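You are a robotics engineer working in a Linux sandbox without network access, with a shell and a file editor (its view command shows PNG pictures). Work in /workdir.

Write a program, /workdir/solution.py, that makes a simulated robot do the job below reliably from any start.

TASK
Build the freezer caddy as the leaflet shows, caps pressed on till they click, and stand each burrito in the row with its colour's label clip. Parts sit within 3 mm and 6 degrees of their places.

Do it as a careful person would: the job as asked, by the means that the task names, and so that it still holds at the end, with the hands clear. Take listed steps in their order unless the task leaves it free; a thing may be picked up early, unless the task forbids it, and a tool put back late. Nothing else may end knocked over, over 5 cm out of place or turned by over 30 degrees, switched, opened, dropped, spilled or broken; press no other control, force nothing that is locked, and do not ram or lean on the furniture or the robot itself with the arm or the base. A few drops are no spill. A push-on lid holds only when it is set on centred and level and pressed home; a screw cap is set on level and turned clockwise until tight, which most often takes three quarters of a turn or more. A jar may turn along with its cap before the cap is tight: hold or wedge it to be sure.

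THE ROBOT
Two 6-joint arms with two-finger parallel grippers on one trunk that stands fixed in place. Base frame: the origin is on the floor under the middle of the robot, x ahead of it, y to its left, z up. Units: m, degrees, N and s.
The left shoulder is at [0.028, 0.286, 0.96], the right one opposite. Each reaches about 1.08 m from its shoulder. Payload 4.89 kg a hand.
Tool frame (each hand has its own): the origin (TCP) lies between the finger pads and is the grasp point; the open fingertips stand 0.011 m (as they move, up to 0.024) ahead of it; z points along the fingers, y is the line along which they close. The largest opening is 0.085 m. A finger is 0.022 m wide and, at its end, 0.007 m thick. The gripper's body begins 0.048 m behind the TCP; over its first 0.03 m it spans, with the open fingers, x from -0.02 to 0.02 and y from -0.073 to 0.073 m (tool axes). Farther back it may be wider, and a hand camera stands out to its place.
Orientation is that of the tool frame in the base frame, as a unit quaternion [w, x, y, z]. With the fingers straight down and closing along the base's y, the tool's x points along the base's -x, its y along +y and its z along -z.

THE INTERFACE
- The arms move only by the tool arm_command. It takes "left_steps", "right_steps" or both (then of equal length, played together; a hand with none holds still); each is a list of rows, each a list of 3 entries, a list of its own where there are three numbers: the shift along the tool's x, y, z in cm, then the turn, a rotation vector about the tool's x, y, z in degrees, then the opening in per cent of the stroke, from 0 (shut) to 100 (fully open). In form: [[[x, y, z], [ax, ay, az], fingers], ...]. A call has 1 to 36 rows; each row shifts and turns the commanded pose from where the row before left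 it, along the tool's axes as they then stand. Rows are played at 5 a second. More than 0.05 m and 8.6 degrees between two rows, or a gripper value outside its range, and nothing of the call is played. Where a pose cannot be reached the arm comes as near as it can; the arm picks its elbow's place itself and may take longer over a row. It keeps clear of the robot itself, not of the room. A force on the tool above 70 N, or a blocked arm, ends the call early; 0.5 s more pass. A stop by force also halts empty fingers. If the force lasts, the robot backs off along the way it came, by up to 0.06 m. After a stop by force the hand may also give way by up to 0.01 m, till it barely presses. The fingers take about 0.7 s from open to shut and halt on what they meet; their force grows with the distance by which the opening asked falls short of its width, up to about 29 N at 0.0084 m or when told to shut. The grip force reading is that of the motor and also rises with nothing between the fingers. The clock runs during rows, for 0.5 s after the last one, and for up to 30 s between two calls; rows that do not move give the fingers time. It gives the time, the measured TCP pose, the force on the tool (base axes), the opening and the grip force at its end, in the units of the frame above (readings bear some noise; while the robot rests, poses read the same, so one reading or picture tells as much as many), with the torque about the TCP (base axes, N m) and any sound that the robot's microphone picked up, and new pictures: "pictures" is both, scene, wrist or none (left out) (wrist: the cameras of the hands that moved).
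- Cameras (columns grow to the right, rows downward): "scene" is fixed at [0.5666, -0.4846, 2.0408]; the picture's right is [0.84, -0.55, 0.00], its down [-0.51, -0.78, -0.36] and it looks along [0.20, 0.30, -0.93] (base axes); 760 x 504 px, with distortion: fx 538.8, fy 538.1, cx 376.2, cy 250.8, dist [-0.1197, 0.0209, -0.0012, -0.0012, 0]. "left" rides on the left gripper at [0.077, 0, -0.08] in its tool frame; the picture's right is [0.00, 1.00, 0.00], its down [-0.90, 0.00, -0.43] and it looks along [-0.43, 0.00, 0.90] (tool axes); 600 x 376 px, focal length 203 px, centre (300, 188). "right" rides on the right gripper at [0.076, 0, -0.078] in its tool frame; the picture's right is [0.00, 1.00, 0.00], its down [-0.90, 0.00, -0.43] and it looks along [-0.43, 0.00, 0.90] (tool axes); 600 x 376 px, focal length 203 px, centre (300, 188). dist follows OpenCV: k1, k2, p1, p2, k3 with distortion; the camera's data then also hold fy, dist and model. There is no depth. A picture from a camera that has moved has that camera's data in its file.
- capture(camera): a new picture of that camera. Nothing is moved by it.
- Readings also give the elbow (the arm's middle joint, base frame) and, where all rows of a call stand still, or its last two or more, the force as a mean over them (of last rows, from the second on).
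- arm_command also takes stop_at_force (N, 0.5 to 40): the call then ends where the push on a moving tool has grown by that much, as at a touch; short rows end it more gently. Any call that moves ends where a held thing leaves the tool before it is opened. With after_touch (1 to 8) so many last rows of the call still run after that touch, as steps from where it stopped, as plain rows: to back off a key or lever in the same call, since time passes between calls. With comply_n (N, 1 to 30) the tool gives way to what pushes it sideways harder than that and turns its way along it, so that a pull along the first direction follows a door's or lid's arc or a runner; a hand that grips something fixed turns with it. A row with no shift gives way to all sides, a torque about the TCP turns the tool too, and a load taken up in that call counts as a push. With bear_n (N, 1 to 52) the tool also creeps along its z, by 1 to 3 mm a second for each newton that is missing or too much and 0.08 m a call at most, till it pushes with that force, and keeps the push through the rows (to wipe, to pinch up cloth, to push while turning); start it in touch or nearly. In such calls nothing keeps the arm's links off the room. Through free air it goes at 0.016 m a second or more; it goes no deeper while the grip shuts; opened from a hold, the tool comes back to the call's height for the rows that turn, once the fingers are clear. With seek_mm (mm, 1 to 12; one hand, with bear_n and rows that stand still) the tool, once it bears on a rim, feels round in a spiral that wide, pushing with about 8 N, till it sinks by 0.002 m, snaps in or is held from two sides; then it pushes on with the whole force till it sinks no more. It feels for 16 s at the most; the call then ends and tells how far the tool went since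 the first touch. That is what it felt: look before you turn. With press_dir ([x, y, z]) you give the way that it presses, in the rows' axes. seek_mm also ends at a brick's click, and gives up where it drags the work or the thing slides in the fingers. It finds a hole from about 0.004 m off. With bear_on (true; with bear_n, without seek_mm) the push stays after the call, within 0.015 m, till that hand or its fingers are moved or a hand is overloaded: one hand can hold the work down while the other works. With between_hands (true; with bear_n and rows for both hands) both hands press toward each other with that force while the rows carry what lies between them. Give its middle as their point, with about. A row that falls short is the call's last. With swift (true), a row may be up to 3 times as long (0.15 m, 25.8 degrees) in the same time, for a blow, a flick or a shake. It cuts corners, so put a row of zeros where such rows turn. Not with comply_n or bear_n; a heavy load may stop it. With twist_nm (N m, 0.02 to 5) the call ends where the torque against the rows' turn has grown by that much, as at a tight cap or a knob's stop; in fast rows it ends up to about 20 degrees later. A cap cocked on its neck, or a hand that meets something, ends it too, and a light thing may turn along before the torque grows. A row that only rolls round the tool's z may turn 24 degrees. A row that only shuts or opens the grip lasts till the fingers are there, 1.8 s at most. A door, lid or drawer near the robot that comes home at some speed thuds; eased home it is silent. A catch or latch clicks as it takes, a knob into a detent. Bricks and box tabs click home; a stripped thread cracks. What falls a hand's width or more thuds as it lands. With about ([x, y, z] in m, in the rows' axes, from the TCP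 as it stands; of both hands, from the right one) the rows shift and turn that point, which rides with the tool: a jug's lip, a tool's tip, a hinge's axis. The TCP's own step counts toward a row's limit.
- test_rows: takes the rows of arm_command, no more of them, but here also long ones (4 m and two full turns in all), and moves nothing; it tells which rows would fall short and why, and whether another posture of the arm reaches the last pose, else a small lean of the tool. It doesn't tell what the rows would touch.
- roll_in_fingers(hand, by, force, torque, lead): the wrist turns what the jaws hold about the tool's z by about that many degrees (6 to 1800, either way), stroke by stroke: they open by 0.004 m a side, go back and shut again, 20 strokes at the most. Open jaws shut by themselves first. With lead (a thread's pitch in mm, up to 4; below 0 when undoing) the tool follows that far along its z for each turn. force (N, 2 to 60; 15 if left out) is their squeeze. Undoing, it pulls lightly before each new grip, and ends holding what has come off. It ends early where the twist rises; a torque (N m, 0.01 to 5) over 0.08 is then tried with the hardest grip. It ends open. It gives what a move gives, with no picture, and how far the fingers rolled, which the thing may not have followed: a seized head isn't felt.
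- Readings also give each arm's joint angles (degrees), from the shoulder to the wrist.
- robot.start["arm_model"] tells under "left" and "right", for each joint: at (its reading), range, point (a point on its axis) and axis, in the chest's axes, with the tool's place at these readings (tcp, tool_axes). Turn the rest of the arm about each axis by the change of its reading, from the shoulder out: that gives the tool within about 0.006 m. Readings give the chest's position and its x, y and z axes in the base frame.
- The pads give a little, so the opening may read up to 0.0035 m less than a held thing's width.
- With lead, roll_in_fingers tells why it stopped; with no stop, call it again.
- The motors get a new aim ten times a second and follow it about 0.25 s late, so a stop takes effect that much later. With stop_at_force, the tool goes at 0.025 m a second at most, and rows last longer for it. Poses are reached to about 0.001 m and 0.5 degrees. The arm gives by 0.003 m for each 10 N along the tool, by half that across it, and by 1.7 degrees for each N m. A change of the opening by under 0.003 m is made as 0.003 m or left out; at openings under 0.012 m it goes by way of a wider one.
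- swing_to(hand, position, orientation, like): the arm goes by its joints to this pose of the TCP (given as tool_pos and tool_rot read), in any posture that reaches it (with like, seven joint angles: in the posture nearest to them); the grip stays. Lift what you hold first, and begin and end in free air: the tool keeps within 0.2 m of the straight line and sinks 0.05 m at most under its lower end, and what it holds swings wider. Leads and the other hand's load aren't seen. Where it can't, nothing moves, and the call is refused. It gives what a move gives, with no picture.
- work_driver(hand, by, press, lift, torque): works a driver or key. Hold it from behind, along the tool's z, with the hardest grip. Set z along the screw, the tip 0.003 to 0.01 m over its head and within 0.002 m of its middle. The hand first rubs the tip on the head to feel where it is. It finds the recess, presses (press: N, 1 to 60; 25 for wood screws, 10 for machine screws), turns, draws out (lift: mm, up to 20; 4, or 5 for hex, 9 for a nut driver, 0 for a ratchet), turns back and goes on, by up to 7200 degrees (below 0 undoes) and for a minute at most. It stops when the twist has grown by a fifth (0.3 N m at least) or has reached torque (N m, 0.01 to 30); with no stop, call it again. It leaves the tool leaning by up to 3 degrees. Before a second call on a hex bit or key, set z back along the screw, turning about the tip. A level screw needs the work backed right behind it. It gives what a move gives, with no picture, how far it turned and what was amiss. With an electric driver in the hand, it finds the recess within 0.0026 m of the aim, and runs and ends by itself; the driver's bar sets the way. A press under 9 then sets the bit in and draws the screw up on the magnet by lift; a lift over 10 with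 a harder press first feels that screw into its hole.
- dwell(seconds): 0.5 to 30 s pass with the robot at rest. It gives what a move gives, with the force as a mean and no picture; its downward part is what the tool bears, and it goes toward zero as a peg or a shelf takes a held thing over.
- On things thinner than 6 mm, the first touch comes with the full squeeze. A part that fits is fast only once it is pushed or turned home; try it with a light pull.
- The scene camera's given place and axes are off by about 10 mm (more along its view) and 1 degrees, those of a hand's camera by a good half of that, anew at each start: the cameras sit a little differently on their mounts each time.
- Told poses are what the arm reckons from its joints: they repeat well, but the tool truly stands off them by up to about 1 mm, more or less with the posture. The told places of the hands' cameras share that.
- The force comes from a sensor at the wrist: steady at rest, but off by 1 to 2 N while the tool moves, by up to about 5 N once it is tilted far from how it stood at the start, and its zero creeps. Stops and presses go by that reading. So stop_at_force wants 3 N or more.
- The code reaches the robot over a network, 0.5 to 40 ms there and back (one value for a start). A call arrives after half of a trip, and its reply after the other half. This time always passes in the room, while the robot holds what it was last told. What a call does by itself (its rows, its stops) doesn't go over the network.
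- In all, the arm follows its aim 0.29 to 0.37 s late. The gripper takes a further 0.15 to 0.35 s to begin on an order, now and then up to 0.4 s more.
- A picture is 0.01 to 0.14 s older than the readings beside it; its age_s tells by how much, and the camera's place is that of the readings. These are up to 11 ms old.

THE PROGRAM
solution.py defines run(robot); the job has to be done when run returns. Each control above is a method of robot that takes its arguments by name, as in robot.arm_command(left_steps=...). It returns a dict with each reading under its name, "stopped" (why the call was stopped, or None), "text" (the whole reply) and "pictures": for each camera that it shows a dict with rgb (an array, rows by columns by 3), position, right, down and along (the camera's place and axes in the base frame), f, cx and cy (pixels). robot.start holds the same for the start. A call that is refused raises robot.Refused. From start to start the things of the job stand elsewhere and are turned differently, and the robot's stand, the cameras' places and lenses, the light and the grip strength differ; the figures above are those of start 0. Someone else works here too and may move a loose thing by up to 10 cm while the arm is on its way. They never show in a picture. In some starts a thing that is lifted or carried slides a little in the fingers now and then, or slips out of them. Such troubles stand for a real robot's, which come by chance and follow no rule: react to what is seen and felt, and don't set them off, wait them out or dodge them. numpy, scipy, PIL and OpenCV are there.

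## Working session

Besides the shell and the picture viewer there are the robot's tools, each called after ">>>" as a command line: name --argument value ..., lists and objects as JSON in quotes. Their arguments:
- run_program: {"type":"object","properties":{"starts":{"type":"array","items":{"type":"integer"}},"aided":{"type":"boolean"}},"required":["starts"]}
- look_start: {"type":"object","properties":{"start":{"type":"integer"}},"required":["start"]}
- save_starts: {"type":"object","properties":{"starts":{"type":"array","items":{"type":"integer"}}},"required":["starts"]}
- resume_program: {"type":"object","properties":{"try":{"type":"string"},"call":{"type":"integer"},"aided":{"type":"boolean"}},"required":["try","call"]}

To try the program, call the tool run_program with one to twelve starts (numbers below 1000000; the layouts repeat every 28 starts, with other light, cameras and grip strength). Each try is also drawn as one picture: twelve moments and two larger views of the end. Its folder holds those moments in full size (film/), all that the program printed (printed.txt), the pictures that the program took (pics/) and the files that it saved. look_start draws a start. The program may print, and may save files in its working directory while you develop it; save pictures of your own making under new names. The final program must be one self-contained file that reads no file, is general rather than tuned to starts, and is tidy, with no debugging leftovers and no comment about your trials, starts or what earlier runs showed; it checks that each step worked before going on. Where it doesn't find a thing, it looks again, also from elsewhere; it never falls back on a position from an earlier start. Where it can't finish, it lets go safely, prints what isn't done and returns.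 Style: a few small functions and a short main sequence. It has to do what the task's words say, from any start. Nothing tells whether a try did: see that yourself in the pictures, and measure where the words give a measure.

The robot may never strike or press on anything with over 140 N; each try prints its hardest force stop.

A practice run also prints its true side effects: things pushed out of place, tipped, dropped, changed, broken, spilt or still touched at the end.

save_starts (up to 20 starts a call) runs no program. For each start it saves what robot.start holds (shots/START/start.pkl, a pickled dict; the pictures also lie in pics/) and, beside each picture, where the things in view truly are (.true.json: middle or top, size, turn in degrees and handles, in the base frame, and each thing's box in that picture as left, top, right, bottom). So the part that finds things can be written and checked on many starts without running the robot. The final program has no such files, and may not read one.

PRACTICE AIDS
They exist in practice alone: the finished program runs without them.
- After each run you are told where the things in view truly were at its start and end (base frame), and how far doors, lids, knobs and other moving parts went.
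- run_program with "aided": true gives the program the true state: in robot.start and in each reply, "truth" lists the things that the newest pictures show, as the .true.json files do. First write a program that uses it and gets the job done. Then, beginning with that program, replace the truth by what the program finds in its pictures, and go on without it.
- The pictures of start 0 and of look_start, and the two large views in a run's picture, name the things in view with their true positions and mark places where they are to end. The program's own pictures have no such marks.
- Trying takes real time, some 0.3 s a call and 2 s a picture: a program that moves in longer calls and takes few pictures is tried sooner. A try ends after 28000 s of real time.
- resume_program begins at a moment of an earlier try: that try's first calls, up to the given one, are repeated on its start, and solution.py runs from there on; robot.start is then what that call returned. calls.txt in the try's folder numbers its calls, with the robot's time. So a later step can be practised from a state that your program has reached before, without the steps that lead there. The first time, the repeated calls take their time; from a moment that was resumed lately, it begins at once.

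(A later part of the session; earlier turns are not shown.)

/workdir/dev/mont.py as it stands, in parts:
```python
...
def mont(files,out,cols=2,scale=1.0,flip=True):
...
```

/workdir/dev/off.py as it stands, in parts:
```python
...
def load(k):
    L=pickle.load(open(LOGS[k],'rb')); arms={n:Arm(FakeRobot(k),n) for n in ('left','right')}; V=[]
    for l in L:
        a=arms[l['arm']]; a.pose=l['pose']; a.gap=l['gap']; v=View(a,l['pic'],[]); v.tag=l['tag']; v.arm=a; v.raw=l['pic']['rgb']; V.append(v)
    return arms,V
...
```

View /workdir/v/a.png

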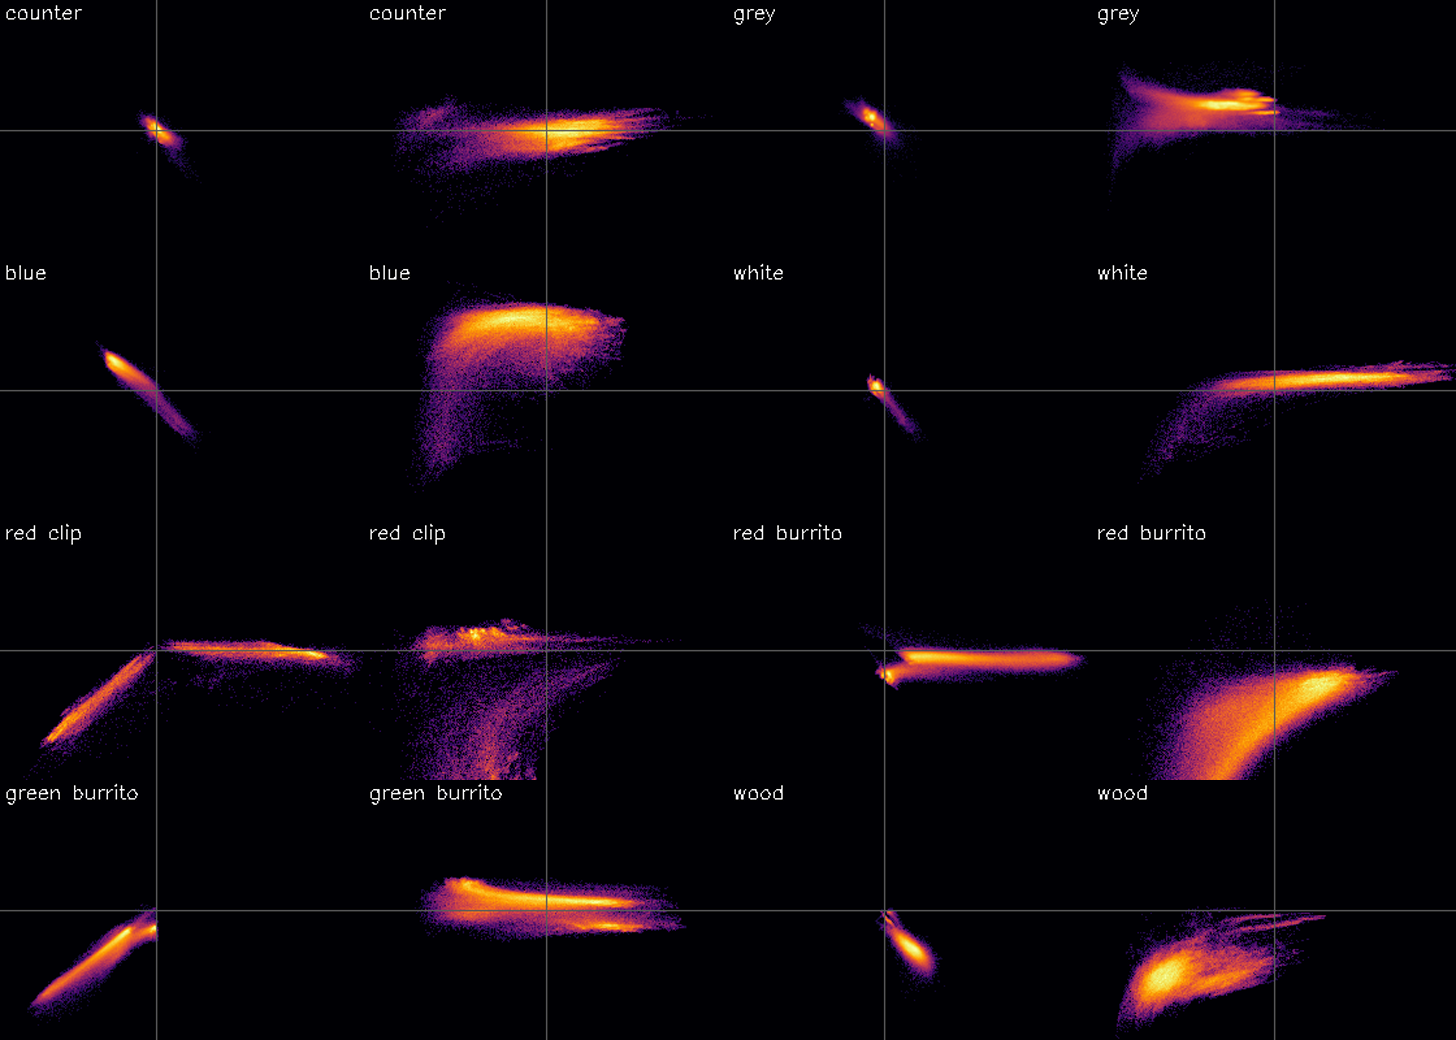

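```bash
cd /workdir && ls -la . src dev 2>/dev/null | head -100 && cat src/a_geometry.py src/b_shapes.py
```

```text
.:
total 48
drwxr-xr-x  9 agent agent 4096 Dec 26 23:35 .
drwxr-xr-x 22 root  root  4096 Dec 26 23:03 ..
drwxr-xr-x  2 agent agent 4096 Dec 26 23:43 dev
drwxr-xr-x  2 agent agent 4096 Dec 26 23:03 pics
drwxr-xr-x 20 agent agent 4096 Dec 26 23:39 runs
drwxr-xr-x 30 agent agent 4096 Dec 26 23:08 shots
-rw-r--r--  1 agent agent 7651 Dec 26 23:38 solution.py
drwxr-xr-x  2 agent agent 4096 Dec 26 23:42 src
drwxr-xr-x  3 agent agent 4096 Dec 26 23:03 start0
-rw-r--r--  1 agent agent  324 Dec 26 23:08 tr.py
drwxr-xr-x  2 agent agent 4096 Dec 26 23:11 v

dev:
total 132
drwxr-xr-x 2 agent agent 4096 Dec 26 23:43 .
drwxr-xr-x 9 agent agent 4096 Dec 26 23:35 ..
-rw-r--r-- 1 agent agent 2442 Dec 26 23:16 ba.py
-rw-r--r-- 1 agent agent 7349 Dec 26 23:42 cal.pkl
-rw-r--r-- 1 agent agent  357 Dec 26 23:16 cal3.pkl
-rw-r--r-- 1 agent agent 1913 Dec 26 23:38 collect.py
-rw-r--r-- 1 agent agent 1304 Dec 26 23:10 e1.py
-rw-r--r-- 1 agent agent 2245 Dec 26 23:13 e2.py
-rw-r--r-- 1 agent agent 3665 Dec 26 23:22 e3.py
-rw-r--r-- 1 agent agent 3220 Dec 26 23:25 e4.py
-rw-r--r-- 1 agent agent 2003 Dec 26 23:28 e5.py
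-rw-r--r-- 1 agent agent 1139 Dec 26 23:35 k2.py
-rw-r--r-- 1 agent agent  939 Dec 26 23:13 kin.py
-rw-r--r-- 1 agent agent 3442 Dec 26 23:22 lib0.py
-rw-r--r-- 1 agent agent  530 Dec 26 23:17 m1.py
-rw-r--r-- 1 agent agent 5031 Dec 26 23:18 m2.py
-rw-r--r-- 1 agent agent  811 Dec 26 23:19 m3.py
-rw-r--r-- 1 agent agent  651 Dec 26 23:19 m4.py
-rw-r--r-- 1 agent agent 1311 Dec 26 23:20 m5.py
-rw-r--r-- 1 agent agent 1151 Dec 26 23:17 meas.py
-rw-r--r-- 1 agent agent  793 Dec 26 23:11 mont.py
-rw-r--r-- 1 agent agent 2092 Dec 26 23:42 off.py
-rw-r--r-- 1 agent agent  893 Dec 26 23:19 par3.pkl
-rw-r--r-- 1 agent agent  573 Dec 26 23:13 t1.py
-rw-r--r-- 1 agent agent  338 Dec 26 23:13 t2.py
-rw-r--r-- 1 agent agent  327 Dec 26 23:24 t3.py
-rw-r--r-- 1 agent agent  598 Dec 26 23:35 t4.py
-rw-r--r-- 1 agent agent 1209 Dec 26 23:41 t5.py
-rw-r--r-- 1 agent agent  593 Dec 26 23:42 t6.py
-rw-r--r-- 1 agent agent  696 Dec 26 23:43 t7.py
-rw-r--r-- 1 agent agent 2310 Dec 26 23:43 t8.py

src:
total 36
drwxr-xr-x 2 agent agent 4096 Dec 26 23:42 .
drwxr-xr-x 9 agent agent 4096 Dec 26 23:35 ..
-rw-r--r-- 1 agent agent 1467 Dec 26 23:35 a_geometry.py
-rw-r--r-- 1 agent agent 5553 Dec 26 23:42 b_shapes.py
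-rw-r--r-- 1 agent agent 4625 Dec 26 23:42 c_arm.py
-rw-r--r-- 1 agent agent 6284 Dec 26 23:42 d_vision.py
"""Build the freezer caddy and fill it, with two arms and their hand cameras.

Lengths are in mm, angles in degrees, poses are 4 x 4 matrices in the robot's base frame.
The caddy's own frame lies on the counter under its middle: x to the right, y to the back.
"""
from functools import lru_cache
from itertools import product

import cv2
import numpy as np
from numpy.linalg import inv, norm
from scipy.optimize import least_squares
from scipy.spatial.transform import Rotation


class Trouble(Exception):
    """A step did not work out."""


# ---------------------------------------------------------------- poses

def shift(x=0, y=0, z=0):
    pose = np.eye(4)
    pose[:3, 3] = x, y, z
    return pose


def turn(x=0, y=0, z=0):
    pose = np.eye(4)
    pose[:3, :3] = cv2.Rodrigues(np.radians([x, y, z]))[0]
    return pose


def nudge(amounts):
    """The pose for six numbers: a shift and a rotation vector."""
    return shift(*amounts[:3]) @ turn(*amounts[3:])


def offset(a, b):
    """The six numbers that lead from pose a to pose b, in a's axes."""
    step = inv(a) @ b
    return np.r_[step[:3, 3], Rotation.from_matrix(step[:3, :3]).as_rotvec(degrees=True)]


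def placed(pose, points):
    return points @ pose[:3, :3].T + pose[:3, 3]


DOWN = turn(y=180)  # fingers down, camera on the side of -x


def pointing(heading, tilt):
    """A tool orientation whose fingers lean by tilt toward heading."""
    return turn(z=heading) @ turn(y=-tilt) @ DOWN


# ---------------------------------------------------------------- shapes

def block(x, y, z):
    """The corners of a box; a side is a range, or a width about zero."""
    return np.array(list(product(*[s if np.ndim(s) else (-s / 2, s / 2) for s in (x, y, z)])), float)


def lathe(profile, x=0, y=0):
    angles = np.radians(np.arange(0, 360, 15))
    return np.array([(x + r * np.cos(a), y + r * np.sin(a), z) for r, z in profile for a in angles])


class Shape:
    """Convex pieces. Their boxes, with edges rounded off, stand in for them in tests of room and sight."""

    def __init__(self, name, colour, pieces, rounding=0):
        self.name, self.colour, self.pieces, self.rounding = name, colour, pieces, rounding
        low, high = np.array([p.min(0) for p in pieces]), np.array([p.max(0) for p in pieces])
        self.middles, self.halves = (low + high) / 2, (high - low) / 2
        self.corners = np.vstack(pieces)
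        self.radius = norm(self.corners, axis=1).max()

    def distance(self, points):
        outside = abs(points[:, None] - self.middles) - self.halves + self.rounding
        return (norm(np.maximum(outside, 0), axis=2) + np.minimum(outside.max(2), 0)).min(1) - self.rounding

    def entry(self, eye, rays):
        """After how many of its lengths each ray meets each piece."""
        rays = np.where(abs(rays) < 1e-6, 1e-6, rays)[:, None]
        middle, half = (self.middles - eye) / rays, (self.halves - self.rounding / 6) / abs(rays)
        near, far = (middle - half).max(2), (middle + half).min(2)
        return np.where((near < far) & (far > 0), near, np.inf)

    @lru_cache
    def balls(self):
        """Balls that fill the shape, as rows of x, y, z and radius."""
        balls = []
        for middle, half in zip(self.middles, self.halves):
            radius = half.min()
            axes = [np.linspace(radius - h, h - radius, int(np.ceil(2 * (h - radius) / max(radius, 6))) + 1)
                    for h in half]
            balls += [(*(middle + p), radius) for p in product(*axes)]
            balls += [(*(middle + p), self.rounding) for p in block(*2 * (half - self.rounding))]
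        return np.unique(np.round(balls, 2), axis=0)


def panel(name, colour, length, ears=0):
    pieces = [block(length, 4, 60)] + [block(length + 2 * ears, 4, (10.5, 30))] * (ears > 0)
    return Shape(name, colour, pieces)


CORNERS = list(product((-1, 1), (1, -1)))
BASE = Shape("base", "grey", [block(200, 144, (0, 12))]
             + [block((76 * x, 92 * x), (48 * y, 64 * y), (12, 72)) for x, y in CORNERS]
             + [lathe([(4, 72), (4, 77), (3.5, 79), (2, 80.5)], 86 * x, 58 * y) for x, y in CORNERS])
SIDE_PANEL, END_PANEL = panel("side panel", "blue", 161), panel("end panel", "blue", 105)
SHORT_DIVIDER, LONG_DIVIDER = panel("short divider", "white", 107, 10.5), panel("long divider", "white", 163, 10.5)
CAP = Shape("cap", "black", [lathe([(11, -8), (12, -7), (12, 5), (11.2, 7.1), (9, 8)])], 4)
CLIP = {colour: Shape(colour + " clip", colour, [block(40, 10, 34)]) for colour in ("red", "green")}
ROLL = lathe([(r, z * end) for r, z in ((21, 38), (19, 46), (14.5, 52), (8, 55)) for end in (-1, 1)])
BURRITO = {colour: Shape(colour + " burrito", colour, [ROLL], 19) for colour in ("red", "green")}
RACK = Shape("rack", "wood", [block(80, 197, (0, 8))] + [block(80, (y - 8, y + 8), (8, 33)) for y in (-75, -25, 25, 75)])
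LEAFLET = Shape("leaflet", "white", [block(400, 4, (0, 300))])

FOREARM = Shape("forearm", "", [block(80, 80, (0, 435))], 40)
WRIST_BEAM = Shape("wrist", "", [block(84, 230, 84)], 38)
WRIST_JOINT = Shape("wrist", "", [block((-58, 142), 84, 84)], 34)
PALM = Shape("palm", "", [block(78, 78, (-300, -74))], 30)
FITTINGS = Shape("camera and plug", "", [block((35, 100), 42, (-118, -72)), block((-57, -26), 38, (-122, -74))], 3)


def fingertip(gap):
    """How far the fingertips stand ahead of the tool point."""
    return np.sqrt(57 ** 2 - (gap / 2 - 5.7) ** 2) - 32.5


@lru_cache
def fingers(gap):
    half, tip = gap / 2, fingertip(gap)
    pieces = [block(40, max(gap + 62, 124), (-80, tip - 66))]
    for s in (-1, 1):
        pieces += [block(22, (s * half, s * (half + 7)), (tip - 38, tip)),
                   block(15, (s * (half + 6), s * (half + 12.5)), (tip - 38, tip - 6)),
                   block(34, (s * half * 0.75, s * (half + 27)), (tip - 51, tip - 39)),
                   block(39, (s * half * 0.4, s * (half + 36)), (tip - 66, tip - 51))]
    return Shape("fingers", "", pieces)


class Frame:
    """A pose, given relative to whatever holds it."""

    def __init__(self, local, holder=None):
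        self.local, self.holder = local, holder

    @property
    def pose(self):
        return self.holder.pose @ self.local if self.holder else self.local

    def attach(self, holder):
        self.local, self.holder = inv(holder.pose) @ self.pose if holder else self.pose, holder


class Thing(Frame):
    def __init__(self, shape, local, holder=None):
        super().__init__(local, holder)
        self.shape = shape


def clearance(movers, obstacles):
    """The least distance between two sets of things."""
    least = 50
    for mover in movers:
        balls = mover.shape.balls()
        centres = placed(mover.pose, balls[:, :3])
        for thing in obstacles:
            local = placed(inv(thing.pose), centres)
            near = norm(local, axis=1) < thing.shape.radius + balls[:, 3] + least
            if near.any():
                least = min(least, (thing.shape.distance(local[near]) - balls[near, 3]).min())
    return least
```

```bash
cd /workdir && cat src/c_arm.py src/d_vision.py
```

```text
# ---------------------------------------------------------------- arms

UPPER, FORE, WRIST, SIDE, HAND = 425, 392, 100, 134, 242  # link lengths
OPEN = 85


def camera_pose(picture):
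    pose = shift(*np.multiply(picture["position"], 1000))
    axes = np.column_stack([picture[key] for key in ("right", "down", "along")])
    pose[:3, :3] = Rotation.from_matrix(axes).as_matrix()
    return pose


class Arm:
    """One arm: its readings, its kinematics and its moves.

    A posture is (heading, shoulder, elbow, hand pitch, hand lean, hand spin)."""

    def __init__(self, robot, name):
        self.robot, self.name, self.side = robot, name, 1 if name == "left" else -1
        self.foot = shift(60, 420 * self.side, 960)
        self.home = shift(450, 380 * self.side, 1200) @ DOWN
        self.opening = OPEN
        self.read(robot.start)
        self.told_mount = inv(self.pose) @ camera_pose(robot.start["pictures"][name])
        self.mount = Frame(self.told_mount)

    def read(self, reply):
        w, x, y, z = reply[self.name + "_tool_rot"]
        self.pose = shift(*np.multiply(reply[self.name + "_tool_pos"], 1000))
        self.pose[:3, :3] = Rotation.from_quat([x, y, z, w]).as_matrix()
        self.gap = reply[self.name + "_finger_gap"] * 1000
        self.force = np.array(reply[self.name + "_wrist_force"])
        self.stopped, self.heard = reply["stopped"], str(reply.get("heard", ""))

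    def posture(self, pose):
        wrist = placed(inv(self.foot) @ pose, np.array([0, 0, -HAND]))
        out = np.sqrt(max(wrist[0] ** 2 + wrist[1] ** 2 - SIDE ** 2, 1))
        heading = np.degrees(np.arctan2(wrist[1], wrist[0]) + self.side * np.arctan2(SIDE, out))
        hand = turn(z=-heading) @ pose @ DOWN
        pitch, lean = np.arctan2(hand[0, 2], hand[2, 2]), -np.arcsin(np.clip(hand[1, 2], -1, 1))
        spin = np.arctan2(hand[1, 0], hand[1, 1])
        out, up = out - WRIST * np.cos(pitch), wrist[2] + WRIST * np.sin(pitch)
        elbow = np.arccos(np.clip((out ** 2 + up ** 2 - UPPER ** 2 - FORE ** 2) / (2 * UPPER * FORE), -1, 1))
        shoulder = np.arctan2(out, up) - np.arctan2(FORE * np.sin(elbow), UPPER + FORE * np.cos(elbow))
        return np.r_[heading, np.degrees([shoulder, elbow, pitch, lean, spin])]

    def links(self, posture):
        """The poses of forearm, wrist and tool."""
        heading, shoulder, elbow, pitch, lean, spin = posture
        forearm = self.foot @ turn(z=heading) @ turn(y=shoulder) @ shift(z=UPPER) @ turn(y=elbow)
        wrist = forearm @ shift(0, -self.side * SIDE, FORE) @ turn(y=pitch - shoulder - elbow)
        return forearm, wrist, wrist @ shift(WRIST) @ turn(x=lean) @ turn(z=spin) @ DOWN @ shift(z=HAND)

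    def body(self, posture, gap):
        """The arm's parts, the fingers first."""
        forearm, wrist, tool = self.links(posture)
        return [Thing(fingers(round(gap)), tool), Thing(FITTINGS, tool), Thing(PALM, tool), Thing(WRIST_JOINT, wrist),
                Thing(WRIST_BEAM, wrist @ shift(y=self.side * SIDE / 2)), Thing(FOREARM, forearm)]

    def reaches(self, pose):
        _, _, elbow, _, lean, spin = self.posture(pose)
        return 13 < elbow < 150 and abs(lean) < 70 and abs(spin) < 168

    def arc(self, postures):
        """Tool poses, a row apart, along a path that is straight in the joints."""
        poses = []
        for a, b in zip(postures, postures[1:]):
            change = abs(b - a)
            count = int(max(change[:3].sum() / 3.5, norm(change[3:]) / 6.5 + change[0] / 8)) + 1
            poses += [self.links(a + (b - a) * i / count)[2] for i in range(1, count + 1)]
        return poses

    def play(self, rows, **options):
        for first in range(0, len(rows), 36):
            self.read(self.robot.arm_command(**{self.name + "_steps": rows[first:first + 36]}, **options))
            if self.stopped:
                return

    def follow(self, poses, step=45, rest=1, **options):
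        """Move through these poses in straight lines."""
        rows, here, fingers = [], self.pose, self.opening / OPEN * 100
        for goal in poses:
            way = offset(here, goal)
            count = int(max(norm(way[:3]) / step, norm(way[3:]) / 8.3)) + 1
            for i in range(count):
                stride = turn(*way[3:] * i / count)[:3, :3].T @ way[:3] / count
                rows.append([list(stride / 10), list(way[3:] / count), fingers])
            here = goal
        self.play(rows + [[[0, 0, 0], [0, 0, 0], fingers]] * rest, **options)

    def grip(self, opening):
        self.opening = opening
        self.play([[[0, 0, 0], [0, 0, 0], opening / OPEN * 100]])


# ---------------------------------------------------------------- seeing

def sample(image, pixels):
    pixels = pixels.astype("f4")
    return cv2.remap(image, pixels[..., 0], pixels[..., 1], cv2.INTER_LINEAR, borderMode=cv2.BORDER_REPLICATE)


class View(Frame):
    """A picture from a hand camera; its pose is that of the tool."""

    def __init__(self, arm, picture, robot_parts):
        tool = camera_pose(picture) @ inv(arm.told_mount)
        tool[:3, 3] = arm.pose[:3, 3]
        super().__init__(tool)
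        self.mount = arm.mount
        self.focal, self.centre = picture["f"], np.array([picture["cx"], picture["cy"]])
        self.robot_parts = robot_parts + [Thing(fingers(round(arm.gap)), tool)]
        self.rgb = picture["rgb"].astype("f4")
        self.size = np.array(self.rgb.shape[1::-1])

    @property
    def camera(self):
        return self.pose @ self.mount.local

    def project(self, pose, points):
        seen = placed(inv(self.camera) @ pose, points)
        return seen[..., :2] / np.maximum(seen[..., 2:], 5) * self.focal + self.centre

    def cover(self, things):
        """The pixels that these things cover."""
        mask = np.zeros(self.rgb.shape[:2], "u1")
        for thing in things:
            for piece in thing.shape.pieces:
                if placed(inv(self.camera) @ thing.pose, piece)[:, 2].min() > 0:
                    cv2.fillConvexPoly(mask, cv2.convexHull(self.project(thing.pose, piece).round().astype("i4")), 1)
        return mask

    def depths(self, thing, pixels):
        """How far along the view each piece of a thing lies at these pixels."""
        camera = inv(thing.pose) @ self.camera
        rays = np.c_[(pixels - self.centre) / self.focal, np.ones(len(pixels))]
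        return thing.shape.entry(camera[:3, 3], rays @ camera[:3, :3].T)

    def outline(self, thing, others):
        """Points of a thing that show on its outline, and the outline's normals in the picture."""
        points, normals, owners = [np.zeros((0, 3))], [np.zeros((0, 2))], [np.zeros(0, int)]
        to_camera = inv(self.camera) @ thing.pose
        for index, piece in enumerate(thing.shape.pieces):
            if placed(to_camera, piece)[:, 2].min() < 15:
                continue
            pixels = self.project(thing.pose, piece)
            hull = cv2.convexHull(pixels.astype("f4"), returnPoints=False)[:, 0]
            hull = np.r_[hull, hull[0]]
            sides = np.diff(pixels[hull], axis=0)
            run = np.r_[0, np.cumsum(norm(sides, axis=1))]
            place = np.interp(np.arange(1, run[-1], max(2.5, run[-1] / 160)), run, np.arange(len(run)))
            side, share = place.astype(int), place[:, None] % 1
            points.append(piece[hull[side]] * (1 - share) + piece[hull[side + 1]] * share)
            normals.append(sides[side, ::-1] * [1, -1] / np.diff(run)[side, None])
            owners.append(np.full(len(side), index))
        points, normals, owners = np.vstack(points), np.vstack(normals), np.concatenate(owners)
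        pixels, depth = self.project(thing.pose, points), placed(to_camera, points)[:, 2]
        own = self.depths(thing, pixels + 2 * normals)
        own[np.arange(len(own)), owners] = np.inf
        shown = np.isinf(own.min(1)) & (abs(pixels - self.size / 2) < self.size / 2 - 6).all(1)
        for other in others + self.robot_parts:
            if other is not thing and shown.any():
                behind = np.inf if other.shape.colour == thing.shape.colour else depth[shown] - 1
                inner, outer = (self.depths(other, (pixels + out * normals)[shown]).min(1) for out in (-2, 2.5))
                shown[shown] = (inner >= depth[shown] - 1) & (outer >= behind)
        return points[shown], normals[shown]

    def edges(self, thing, others, reach):
        """Outline points and normals, where the picture shows their edge, and whether it does."""
        points, normals = self.outline(thing, others)
        pixels = self.project(thing.pose, points)
        if not len(points):
            return points, normals, pixels, np.zeros(0, bool)
        along = np.arange(-reach - 1, reach + 1.1, 0.25)
        lines = pixels[:, None] + along[:, None] * normals[:, None]
        image = self.channel(thing.shape.colour)
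        profile = sum(sample(image, lines + (aside * normals[:, ::-1] * [1, -1])[:, None]) for aside in (-1, 0, 1)) / 3
        fall = profile[:, :-6] - profile[:, 6:]
        best = fall[:, 1:-1].argmax(1) + 1
        before, peak, after = (fall[np.arange(len(best)), best + i] for i in (-1, 0, 1))
        place = along[best + 3] + np.clip((after - before) / np.maximum(2 * peak - before - after, 1e-6) / 8, -.2, .2)
        return points, normals, pixels + place[:, None] * normals, (peak > 0.12) & (peak >= np.maximum(before, after))


def fit(views, things, others, loose, reaches=(5, 3, 2, 1.5)):
    """Adjust the loose frames until the things' outlines lie on the pictures' edges.

    loose maps each frame to how far its six numbers may be off. Returns the share of the outline that matches."""
    start = [frame.local for frame in loose]
    spread = np.concatenate(list(loose.values()))
    steps = np.diag(spread)[spread > 0]
    state = np.zeros(len(steps))

    def misses(state):
        for frame, local, amounts in zip(loose, start, (state @ steps).reshape(-1, 6)):
            frame.local = local @ nudge(amounts)
        return np.concatenate([((view.project(thing.pose, points) - seen) * normals).sum(1)
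                               for view, thing, points, normals, seen, _ in edges])

    for reach in reaches:
        edges = [(view, thing, *view.edges(thing, others, reach)) for view in views for thing in things]
        found = np.concatenate([edge[-1] for edge in edges])
        miss = misses(state)
        slopes = np.column_stack([misses(state + 0.01 * axis) - miss for axis in np.eye(len(state))]) / 0.01
        change = np.zeros(len(state))
        for _ in range(8):
            weighted = slopes.T * found / (1 + ((miss + slopes @ change) * 4 / reach) ** 2) / 0.8 ** 2
            change = -np.linalg.solve(weighted @ slopes + np.eye(len(state)), weighted @ miss + state)
        state += change
        miss = misses(state)
    return (found & (abs(miss) < 1)).sum() / max(len(found), 20)
```

```bash
cd /workdir && cat dev/off.py dev/collect.py dev/t6.py dev/mont.py dev/t8.py; ls runs; cat shots/0/pics/*left*.true.json 2>/dev/null | head -60; ls shots/0 shots/0/pics
```

```text
import glob,pickle,sys,os,time
for f in sorted(glob.glob('/workdir/src/*.py')): exec(compile(open(f).read(),f,'exec'))
sys.path.insert(0,'/workdir/dev'); sys.path.insert(0,'/workdir')
from mont import mont
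np.set_printoptions(suppress=True,linewidth=200,precision=2)
def truth(s):
    import json
    out={}
    for c in ('scene','left','right'):
        for t in json.load(open(f'/workdir/shots/{s}/pics/000_{c}.true.json'))['things']: out[(t['name'],tuple(t['centre']))]=t
    return list(out.values())
class FakeRobot:
    def __init__(s,k): s.start=pickle.load(open(f'/workdir/shots/{k}/start.pkl','rb'))
LOGS={int(f.split('start')[1].split('/')[0]):f for f in sorted(glob.glob('/workdir/runs/01[01]*/log.pkl'))}
def load(k):
    L=pickle.load(open(LOGS[k],'rb')); arms={n:Arm(FakeRobot(k),n) for n in ('left','right')}; V=[]
    for l in L:
        a=arms[l['arm']]; a.pose=l['pose']; a.gap=l['gap']; v=View(a,l['pic'],[]); v.tag=l['tag']; v.arm=a; v.raw=l['pic']['rgb']; V.append(v)
    return arms,V
def true_things(k):
    out=[]; T=truth(k); b=[t for t in T if t['name']=='caddy base'][0]; nclip=0
    for t in T:
        P=shift(*np.array(t['centre'])*1000)@turn(z=t['yaw']); n=t['name']
        if n=='caddy base': out.append(Thing(BASE,P@shift(z=-41)))
        elif n=='frozen burrito': out.append(Thing(BURRITO['red' if t['centre'][1]>b['centre'][1] else 'green'],P@turn(x=90)))
        elif n=='label clip': out.append(Thing(CLIP['red'],P@turn(x=t['tilt'])))
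        else: out.append(Thing({s.name:s for s in (SIDE_PANEL,END_PANEL,SHORT_DIVIDER,LONG_DIVIDER)}[n],P))
    return out
def draw(v,things,others=None,K=2,reach=1.5,crop=None):
    im=cv2.resize(v.raw[...,::-1],None,fx=K,fy=K,interpolation=cv2.INTER_CUBIC)
    for t in things:
        p,n,seen,ok=v.edges(t,things if others is None else others,reach); uv=v.project(t.pose,p); e=((uv-seen)*n).sum(1)
        for q,e_,o in zip(uv,e,ok): cv2.circle(im,tuple(np.round(q*K+K/2-.5).astype(int)),1,(255,0,255) if not o else (0,255,0) if abs(e_)<0.5 else (0,0,255) if e_>0 else (255,0,0),-1)
    return im[::-1,::-1].copy()
import pickle
def looking(arm, target, orientation, distance):
    sight = orientation[:3,:3] @ [-0.14,0,0.99]
    return shift(*(target - distance*sight)) @ orientation @ shift(*-arm.mount[:3,3])
def run(robot):
    arms=[Arm(robot,n) for n in ('left','right')]; log=[]
    truth={(t['name'],tuple(t['centre'])):t for t in robot.start['truth']}
    b=[t for t in truth.values() if t['name']=='caddy base'][0]
    B=shift(b['centre'][0]*1000,b['centre'][1]*1000,910)@turn(z=b['yaw']); hd=b['yaw']+90
    def go(a,T):
        a.follow(a.arc([a.posture(a.pose),a.posture(T)]),rest=2)
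        if a.stopped: print(a.stopped)
    for a in arms: go(a,a.home)
    for a in arms:
        s=a.side
        V=[('first',np.array([800,100*s,910.]),pointing(0,25),430)]
        for az,tilt,d in ((0,10,270),(-s*80,15,280),(s*60,20,280),(-s*45,55,280)):
            V.append(('cal',placed(B,np.array([0,0,30.])),pointing(hd+az,tilt),d))
        V+=[('survey',placed(B,np.array([-s*200,-60,0.])),pointing(hd,5),380),('survey',placed(B,np.array([-s*420,20,0.])),pointing(hd,15),400),('survey',placed(B,np.array([-s*260,110,0.])),pointing(hd,25),360)]
        for tag,t,R,d in V:
            T=looking(a,t,R,d)
            for k in range(20):
                if a.reaches(T): break
                T=shift(-10)@T
            go(a,T)
            r=robot.capture(camera=a.name); log.append(dict(tag=tag,arm=a.name,pose=a.pose,pic=r['pictures'][a.name],gap=a.gap,told=a.told_mount,truth=r['truth'],back=k))
        go(a,a.home)
    pickle.dump(log,open('log.pkl','wb'))
    if TEST:
        a=arms[0]
        for row in [[[0,0,0],[d,0,0]] for d in (.1,.1,.1,.2,.2,-.2,-.3,-.1,.3,.4,-.4,.6,-.6)]+[[[d/10,0,0],[0,0,0]] for d in (.2,.2,.2,.4,.4,-.4,-.2,-.6,.6,.8,-.8,1.2,-1.2)]+[[[.02,.03,.5],[.2,0,0]],[[-.02,-.03,.5],[-.2,0,0]]]*2:
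            T=a.pose; a.play([row+[100],[[0,0,0],[0,0,0],100]]); print(row,offset(T,a.pose).round(2))
from off import *
View.channel=lambda s,c:-s.rgb.mean(2)/80
out={}
for k in LOGS:
    arms,V=load(k); TT=true_things(k); base=[t for t in TT if t.shape is BASE][0]; B0=base.local
    for n,a in arms.items():
        base.local=B0; vs=[v for v in V if v.arm is a and v.tag in('cal','first')]; t=time.time()
        q=fit(vs,[base],TT,{base:[3,3,3,0,0,2],a.mount:[8,8,8,1,1,1]},(12,12,8,5,3,2,1.5,1.5))
        print(k,n,round(q,2),offset(B0,base.local),offset(a.told_mount,a.mount.local),round(time.time()-t,1))
        out[k,n]=(a.mount.local,base.local)
pickle.dump(out,open('cal.pkl','wb'))
import sys,cv2,numpy as np
def mont(files,out,cols=2,scale=1.0,flip=True):
    ims=[]
    for f in files:
        im=cv2.imread(f) if isinstance(f,str) else f
        if flip and im.shape[1]==600: im=im[::-1,::-1].copy()
        im=cv2.resize(im,None,fx=scale,fy=scale,interpolation=cv2.INTER_CUBIC)
        if isinstance(f,str): cv2.putText(im,f.split('/')[-1][:-4],(5,18),0,0.6,(0,255,255),2)
        ims.append(im)
    H=max(i.shape[0] for i in ims); W=max(i.shape[1] for i in ims)
    ims=[np.pad(i,((0,H-i.shape[0]),(0,W-i.shape[1]),(0,0))) for i in ims]
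    while len(ims)%cols: ims.append(ims[0]*0)
    cv2.imwrite(out,np.vstack([np.hstack(ims[i:i+cols]) for i in range(0,len(ims),cols)]))
if __name__=='__main__':
    mont(sys.argv[4:],sys.argv[1],int(sys.argv[2]),float(sys.argv[3]))
from off import *
cal=pickle.load(open('cal.pkl','rb')); rows={}
for k in LOGS:
    arms,V=load(k); TT=true_things(k); line=[]
    for v in V:
        v.mount.local,B=cal[k,v.arm.name]
        P=np.array([(x,y,0) for x in range(-80,81,10) for y in (110,125,140)],float); uv=v.project(B,P); ok=(uv[:,1]<200)&(uv[:,0]>0)&(uv[:,0]<600)&(uv[:,1]>0)
        line.append(np.median(sample(v.rgb,uv[ok][None])[0],0).astype(int) if ok.sum()>10 else None)
    print(k,' '.join('-' if l is None else '%d,%d,%d'%tuple(l) for l in line[:6]),'|',' '.join('-' if l is None else '%d,%d,%d'%tuple(l) for l in line[8:14]))
    for v in V:
        if v.tag!='survey' and v.tag!='first': continue
        ref=np.median(V[0 if v.arm.side>0 else 8].rgb[60:200,150:450].reshape(-1,3),0)
        B=cal[k,v.arm.name][1]; hid=cv2.dilate(v.cover(v.robot_parts),np.ones((9,9)))
        n=cv2.GaussianBlur(v.rgb,(0,0),0.8)/ref
        cnt=v.cover([Thing(Shape('','',[block(1000,(-180,150),1)]),B)])&(1-cv2.dilate(v.cover(TT+[Thing(RACK,B@shift(s*225,-45)) for s in(-1,1)]),np.ones((9,9))))
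        rows.setdefault('counter',[]).append(n[(cnt>0)&(hid==0)][::20])
        for t in TT:
            m=cv2.erode(v.cover([t]),np.ones((3,3)))&(1-v.cover([o for o in TT if o is not t]))&(1-hid)
            if 'panel' in t.shape.name or 'divider' in t.shape.name: m&=1-v.cover([Thing(RACK,B@shift(s*225,-45)) for s in(-1,1)])
            rows.setdefault(t.shape.name if 'burrito' in t.shape.name or 'clip' in t.shape.name else t.shape.colour,[]).append(n[m>0])
        m=cv2.erode(v.cover([Thing(RACK,B@shift(-225,-45))]),np.ones((5,5)))&(1-cv2.dilate(v.cover(TT),np.ones((5,5))))&(1-hid); rows.setdefault('wood',[]).append(n[m>0])
ims=[]
for name,r in rows.items():
    r=np.vstack(r)+1e-3; Y=r.mean(1); a=(r[:,0]-r[:,1])/Y; b=(r[:,2]-r[:,1])/Y
    print(name,len(r),'Y',np.percentile(Y,[2,25,50,75,98]),'r-g',np.percentile(a,[2,25,50,75,98]),'b-g',np.percentile(b,[2,25,50,75,98]))
    for (p,q,rg) in ((a,b,[[-1.2,1.6],[-1,1]]),(Y,b-a,[[0,2],[-1,1]])):
        H=np.histogram2d(p,q,(280,200),rg)[0].T[::-1]; im=cv2.applyColorMap((np.log1p(H)/np.log1p(H.max())*255).astype('u1'),cv2.COLORMAP_INFERNO); im[100]=90; im[:,120 if p is a else 140]=90; cv2.putText(im,name,(3,14),0,.5,(255,255,255)); ims.append(im)
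mont(ims,'../v/a.png',4,1.3,False)
003_start22
004_start3
005_start3
006_start3
007_start3
008_start3
009_start3
010_start19
011_start0
011_start11
011_start14
011_start15
011_start18
011_start22
011_start23
011_start26
011_start3
011_start9
{"time_s": 0.0, "things": [{"name": "caddy base", "centre": [0.81, -0.026, 0.951], "size": [0.2, 0.144, 0.081], "yaw": -72.0, "tilt": 0, "foot_top_z": [0.91, 0.991], "box": [132, 232, 265, 312]}, {"name": "side panel", "centre": [0.723, 0.182, 0.948], "size": [0.161, 0.004, 0.06], "yaw": -72.0, "tilt": 0, "foot_top_z": [0.918, 0.978], "box": [263, 227, 353, 271]}, {"name": "end panel", "centre": [0.627, 0.152, 0.948], "size": [0.105, 0.004, 0.06], "yaw": -72.0, "tilt": 0, "foot_top_z": [0.918, 0.978], "box": [256, 187, 322, 222]}, {"name": "short divider", "centre": [0.82, -0.267, 0.948], "size": [0.128, 0.004, 0.06], "yaw": -66.0, "tilt": 0, "foot_top_z": [0.918, 0.978], "box": [49, 265, 118, 306]}, {"name": "side panel", "centre": [0.77, 0.198, 0.948], "size": [0.161, 0.004, 0.06], "yaw": -72.0, "tilt": 0, "foot_top_z": [0.918, 0.978], "box": [273, 251, 359, 290]}, {"name": "end panel", "centre": [0.675, 0.167, 0.948], "size": [0.105, 0.004, 0.06], "yaw": -72.0, "tilt": 0, "foot_top_z": [0.918, 0.978], "box": [268, 210, 330, 246]}, {"name": "short divider", "centre": [0.865, -0.246, 0.948], "size": [0.128, 0.004, 0.06], "yaw": -66.0, "tilt": 0, "foot_top_z": [0.918, 0.978], "box": [70, 280, 135, 321]}, {"name": "long divider", "centre": [0.911, -0.225, 0.948], "size": [0.184, 0.004, 0.06], "yaw": -66.0, "tilt": 0, "foot_top_z": [0.918, 0.978], "box": [85, 306, 134, 331]}, {"name": "label clip", "centre": [0.723, -0.158, 0.927], "size": [0.04, 0.01, 0.034], "yaw": 28.0, "tilt": 0, "foot_top_z": [0.91, 0.944], "box": [115, 227, 146,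 254]}, {"name": "frozen burrito", "centre": [0.58, 0.289, 0.931], "size": [0.042, 0.042, 0.11], "yaw": 14.0, "tilt": 90, "foot_top_z": [0.91, 0.952], "box": [338, 154, 411, 192]}, {"name": "frozen burrito", "centre": [0.646, 0.336, 0.931], "size": [0.042, 0.042, 0.11], "yaw": 19.0, "tilt": 90, "foot_top_z": [0.91, 0.952], "box": [361, 189, 430, 227]}, {"name": "frozen burrito", "centre": [0.74, 0.394, 0.931], "size": [0.042, 0.042, 0.11], "yaw": 41.0, "tilt": 90, "foot_top_z": [0.91, 0.952], "box": [408, 227, 447, 256]}, {"name": "label clip", "centre": [0.723, -0.326, 0.927], "size": [0.04, 0.01, 0.034], "yaw": -66.0, "tilt": 0, "foot_top_z": [0.91, 0.944], "box": [26, 229, 63, 250]}, {"name": "frozen burrito", "centre": [0.82, -0.444, 0.931], "size": [0.042, 0.042, 0.11], "yaw": 19.0, "tilt": 90, "foot_top_z": [0.91, 0.952], "box": [0, 261, 42, 291]}, {"name": "frozen burrito", "centre": [0.887, -0.416, 0.931], "size": [0.042, 0.042, 0.11], "yaw": -161.0, "tilt": 90, "foot_top_z": [0.91, 0.952], "box": [12, 284, 70, 313]}, {"name": "frozen burrito", "centre": [1.077, -0.383, 0.931], "size": [0.042, 0.042, 0.11], "yaw": 177.0, "tilt": 90, "foot_top_z": [0.91, 0.952]}]}shots/0:
pics
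start.pkl

shots/0/pics:
000_left.json
000_left.png
000_left.true.json
000_right.json
000_right.png
000_right.true.json
000_scene.json
000_scene.png
000_scene.true.json
```

View /workdir/start0/pics/000_scene.png

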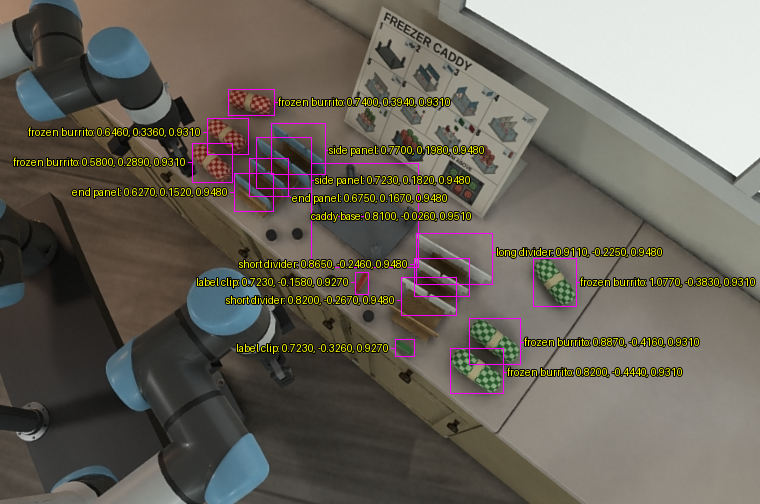

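```bash
cd /workdir/dev && cat > t9.py <<'E'
from off import *
k=int(sys.argv[1]); arms,V=load(k)
mont([v.raw[...,::-1] for v in V[:8]]+[v.raw[...,::-1] for v in V[13:]]+[V[8].raw[...,::-1]],'../v/a.png',3,1.0)
E
python3 t9.py 22
```

```text
(no output)
```

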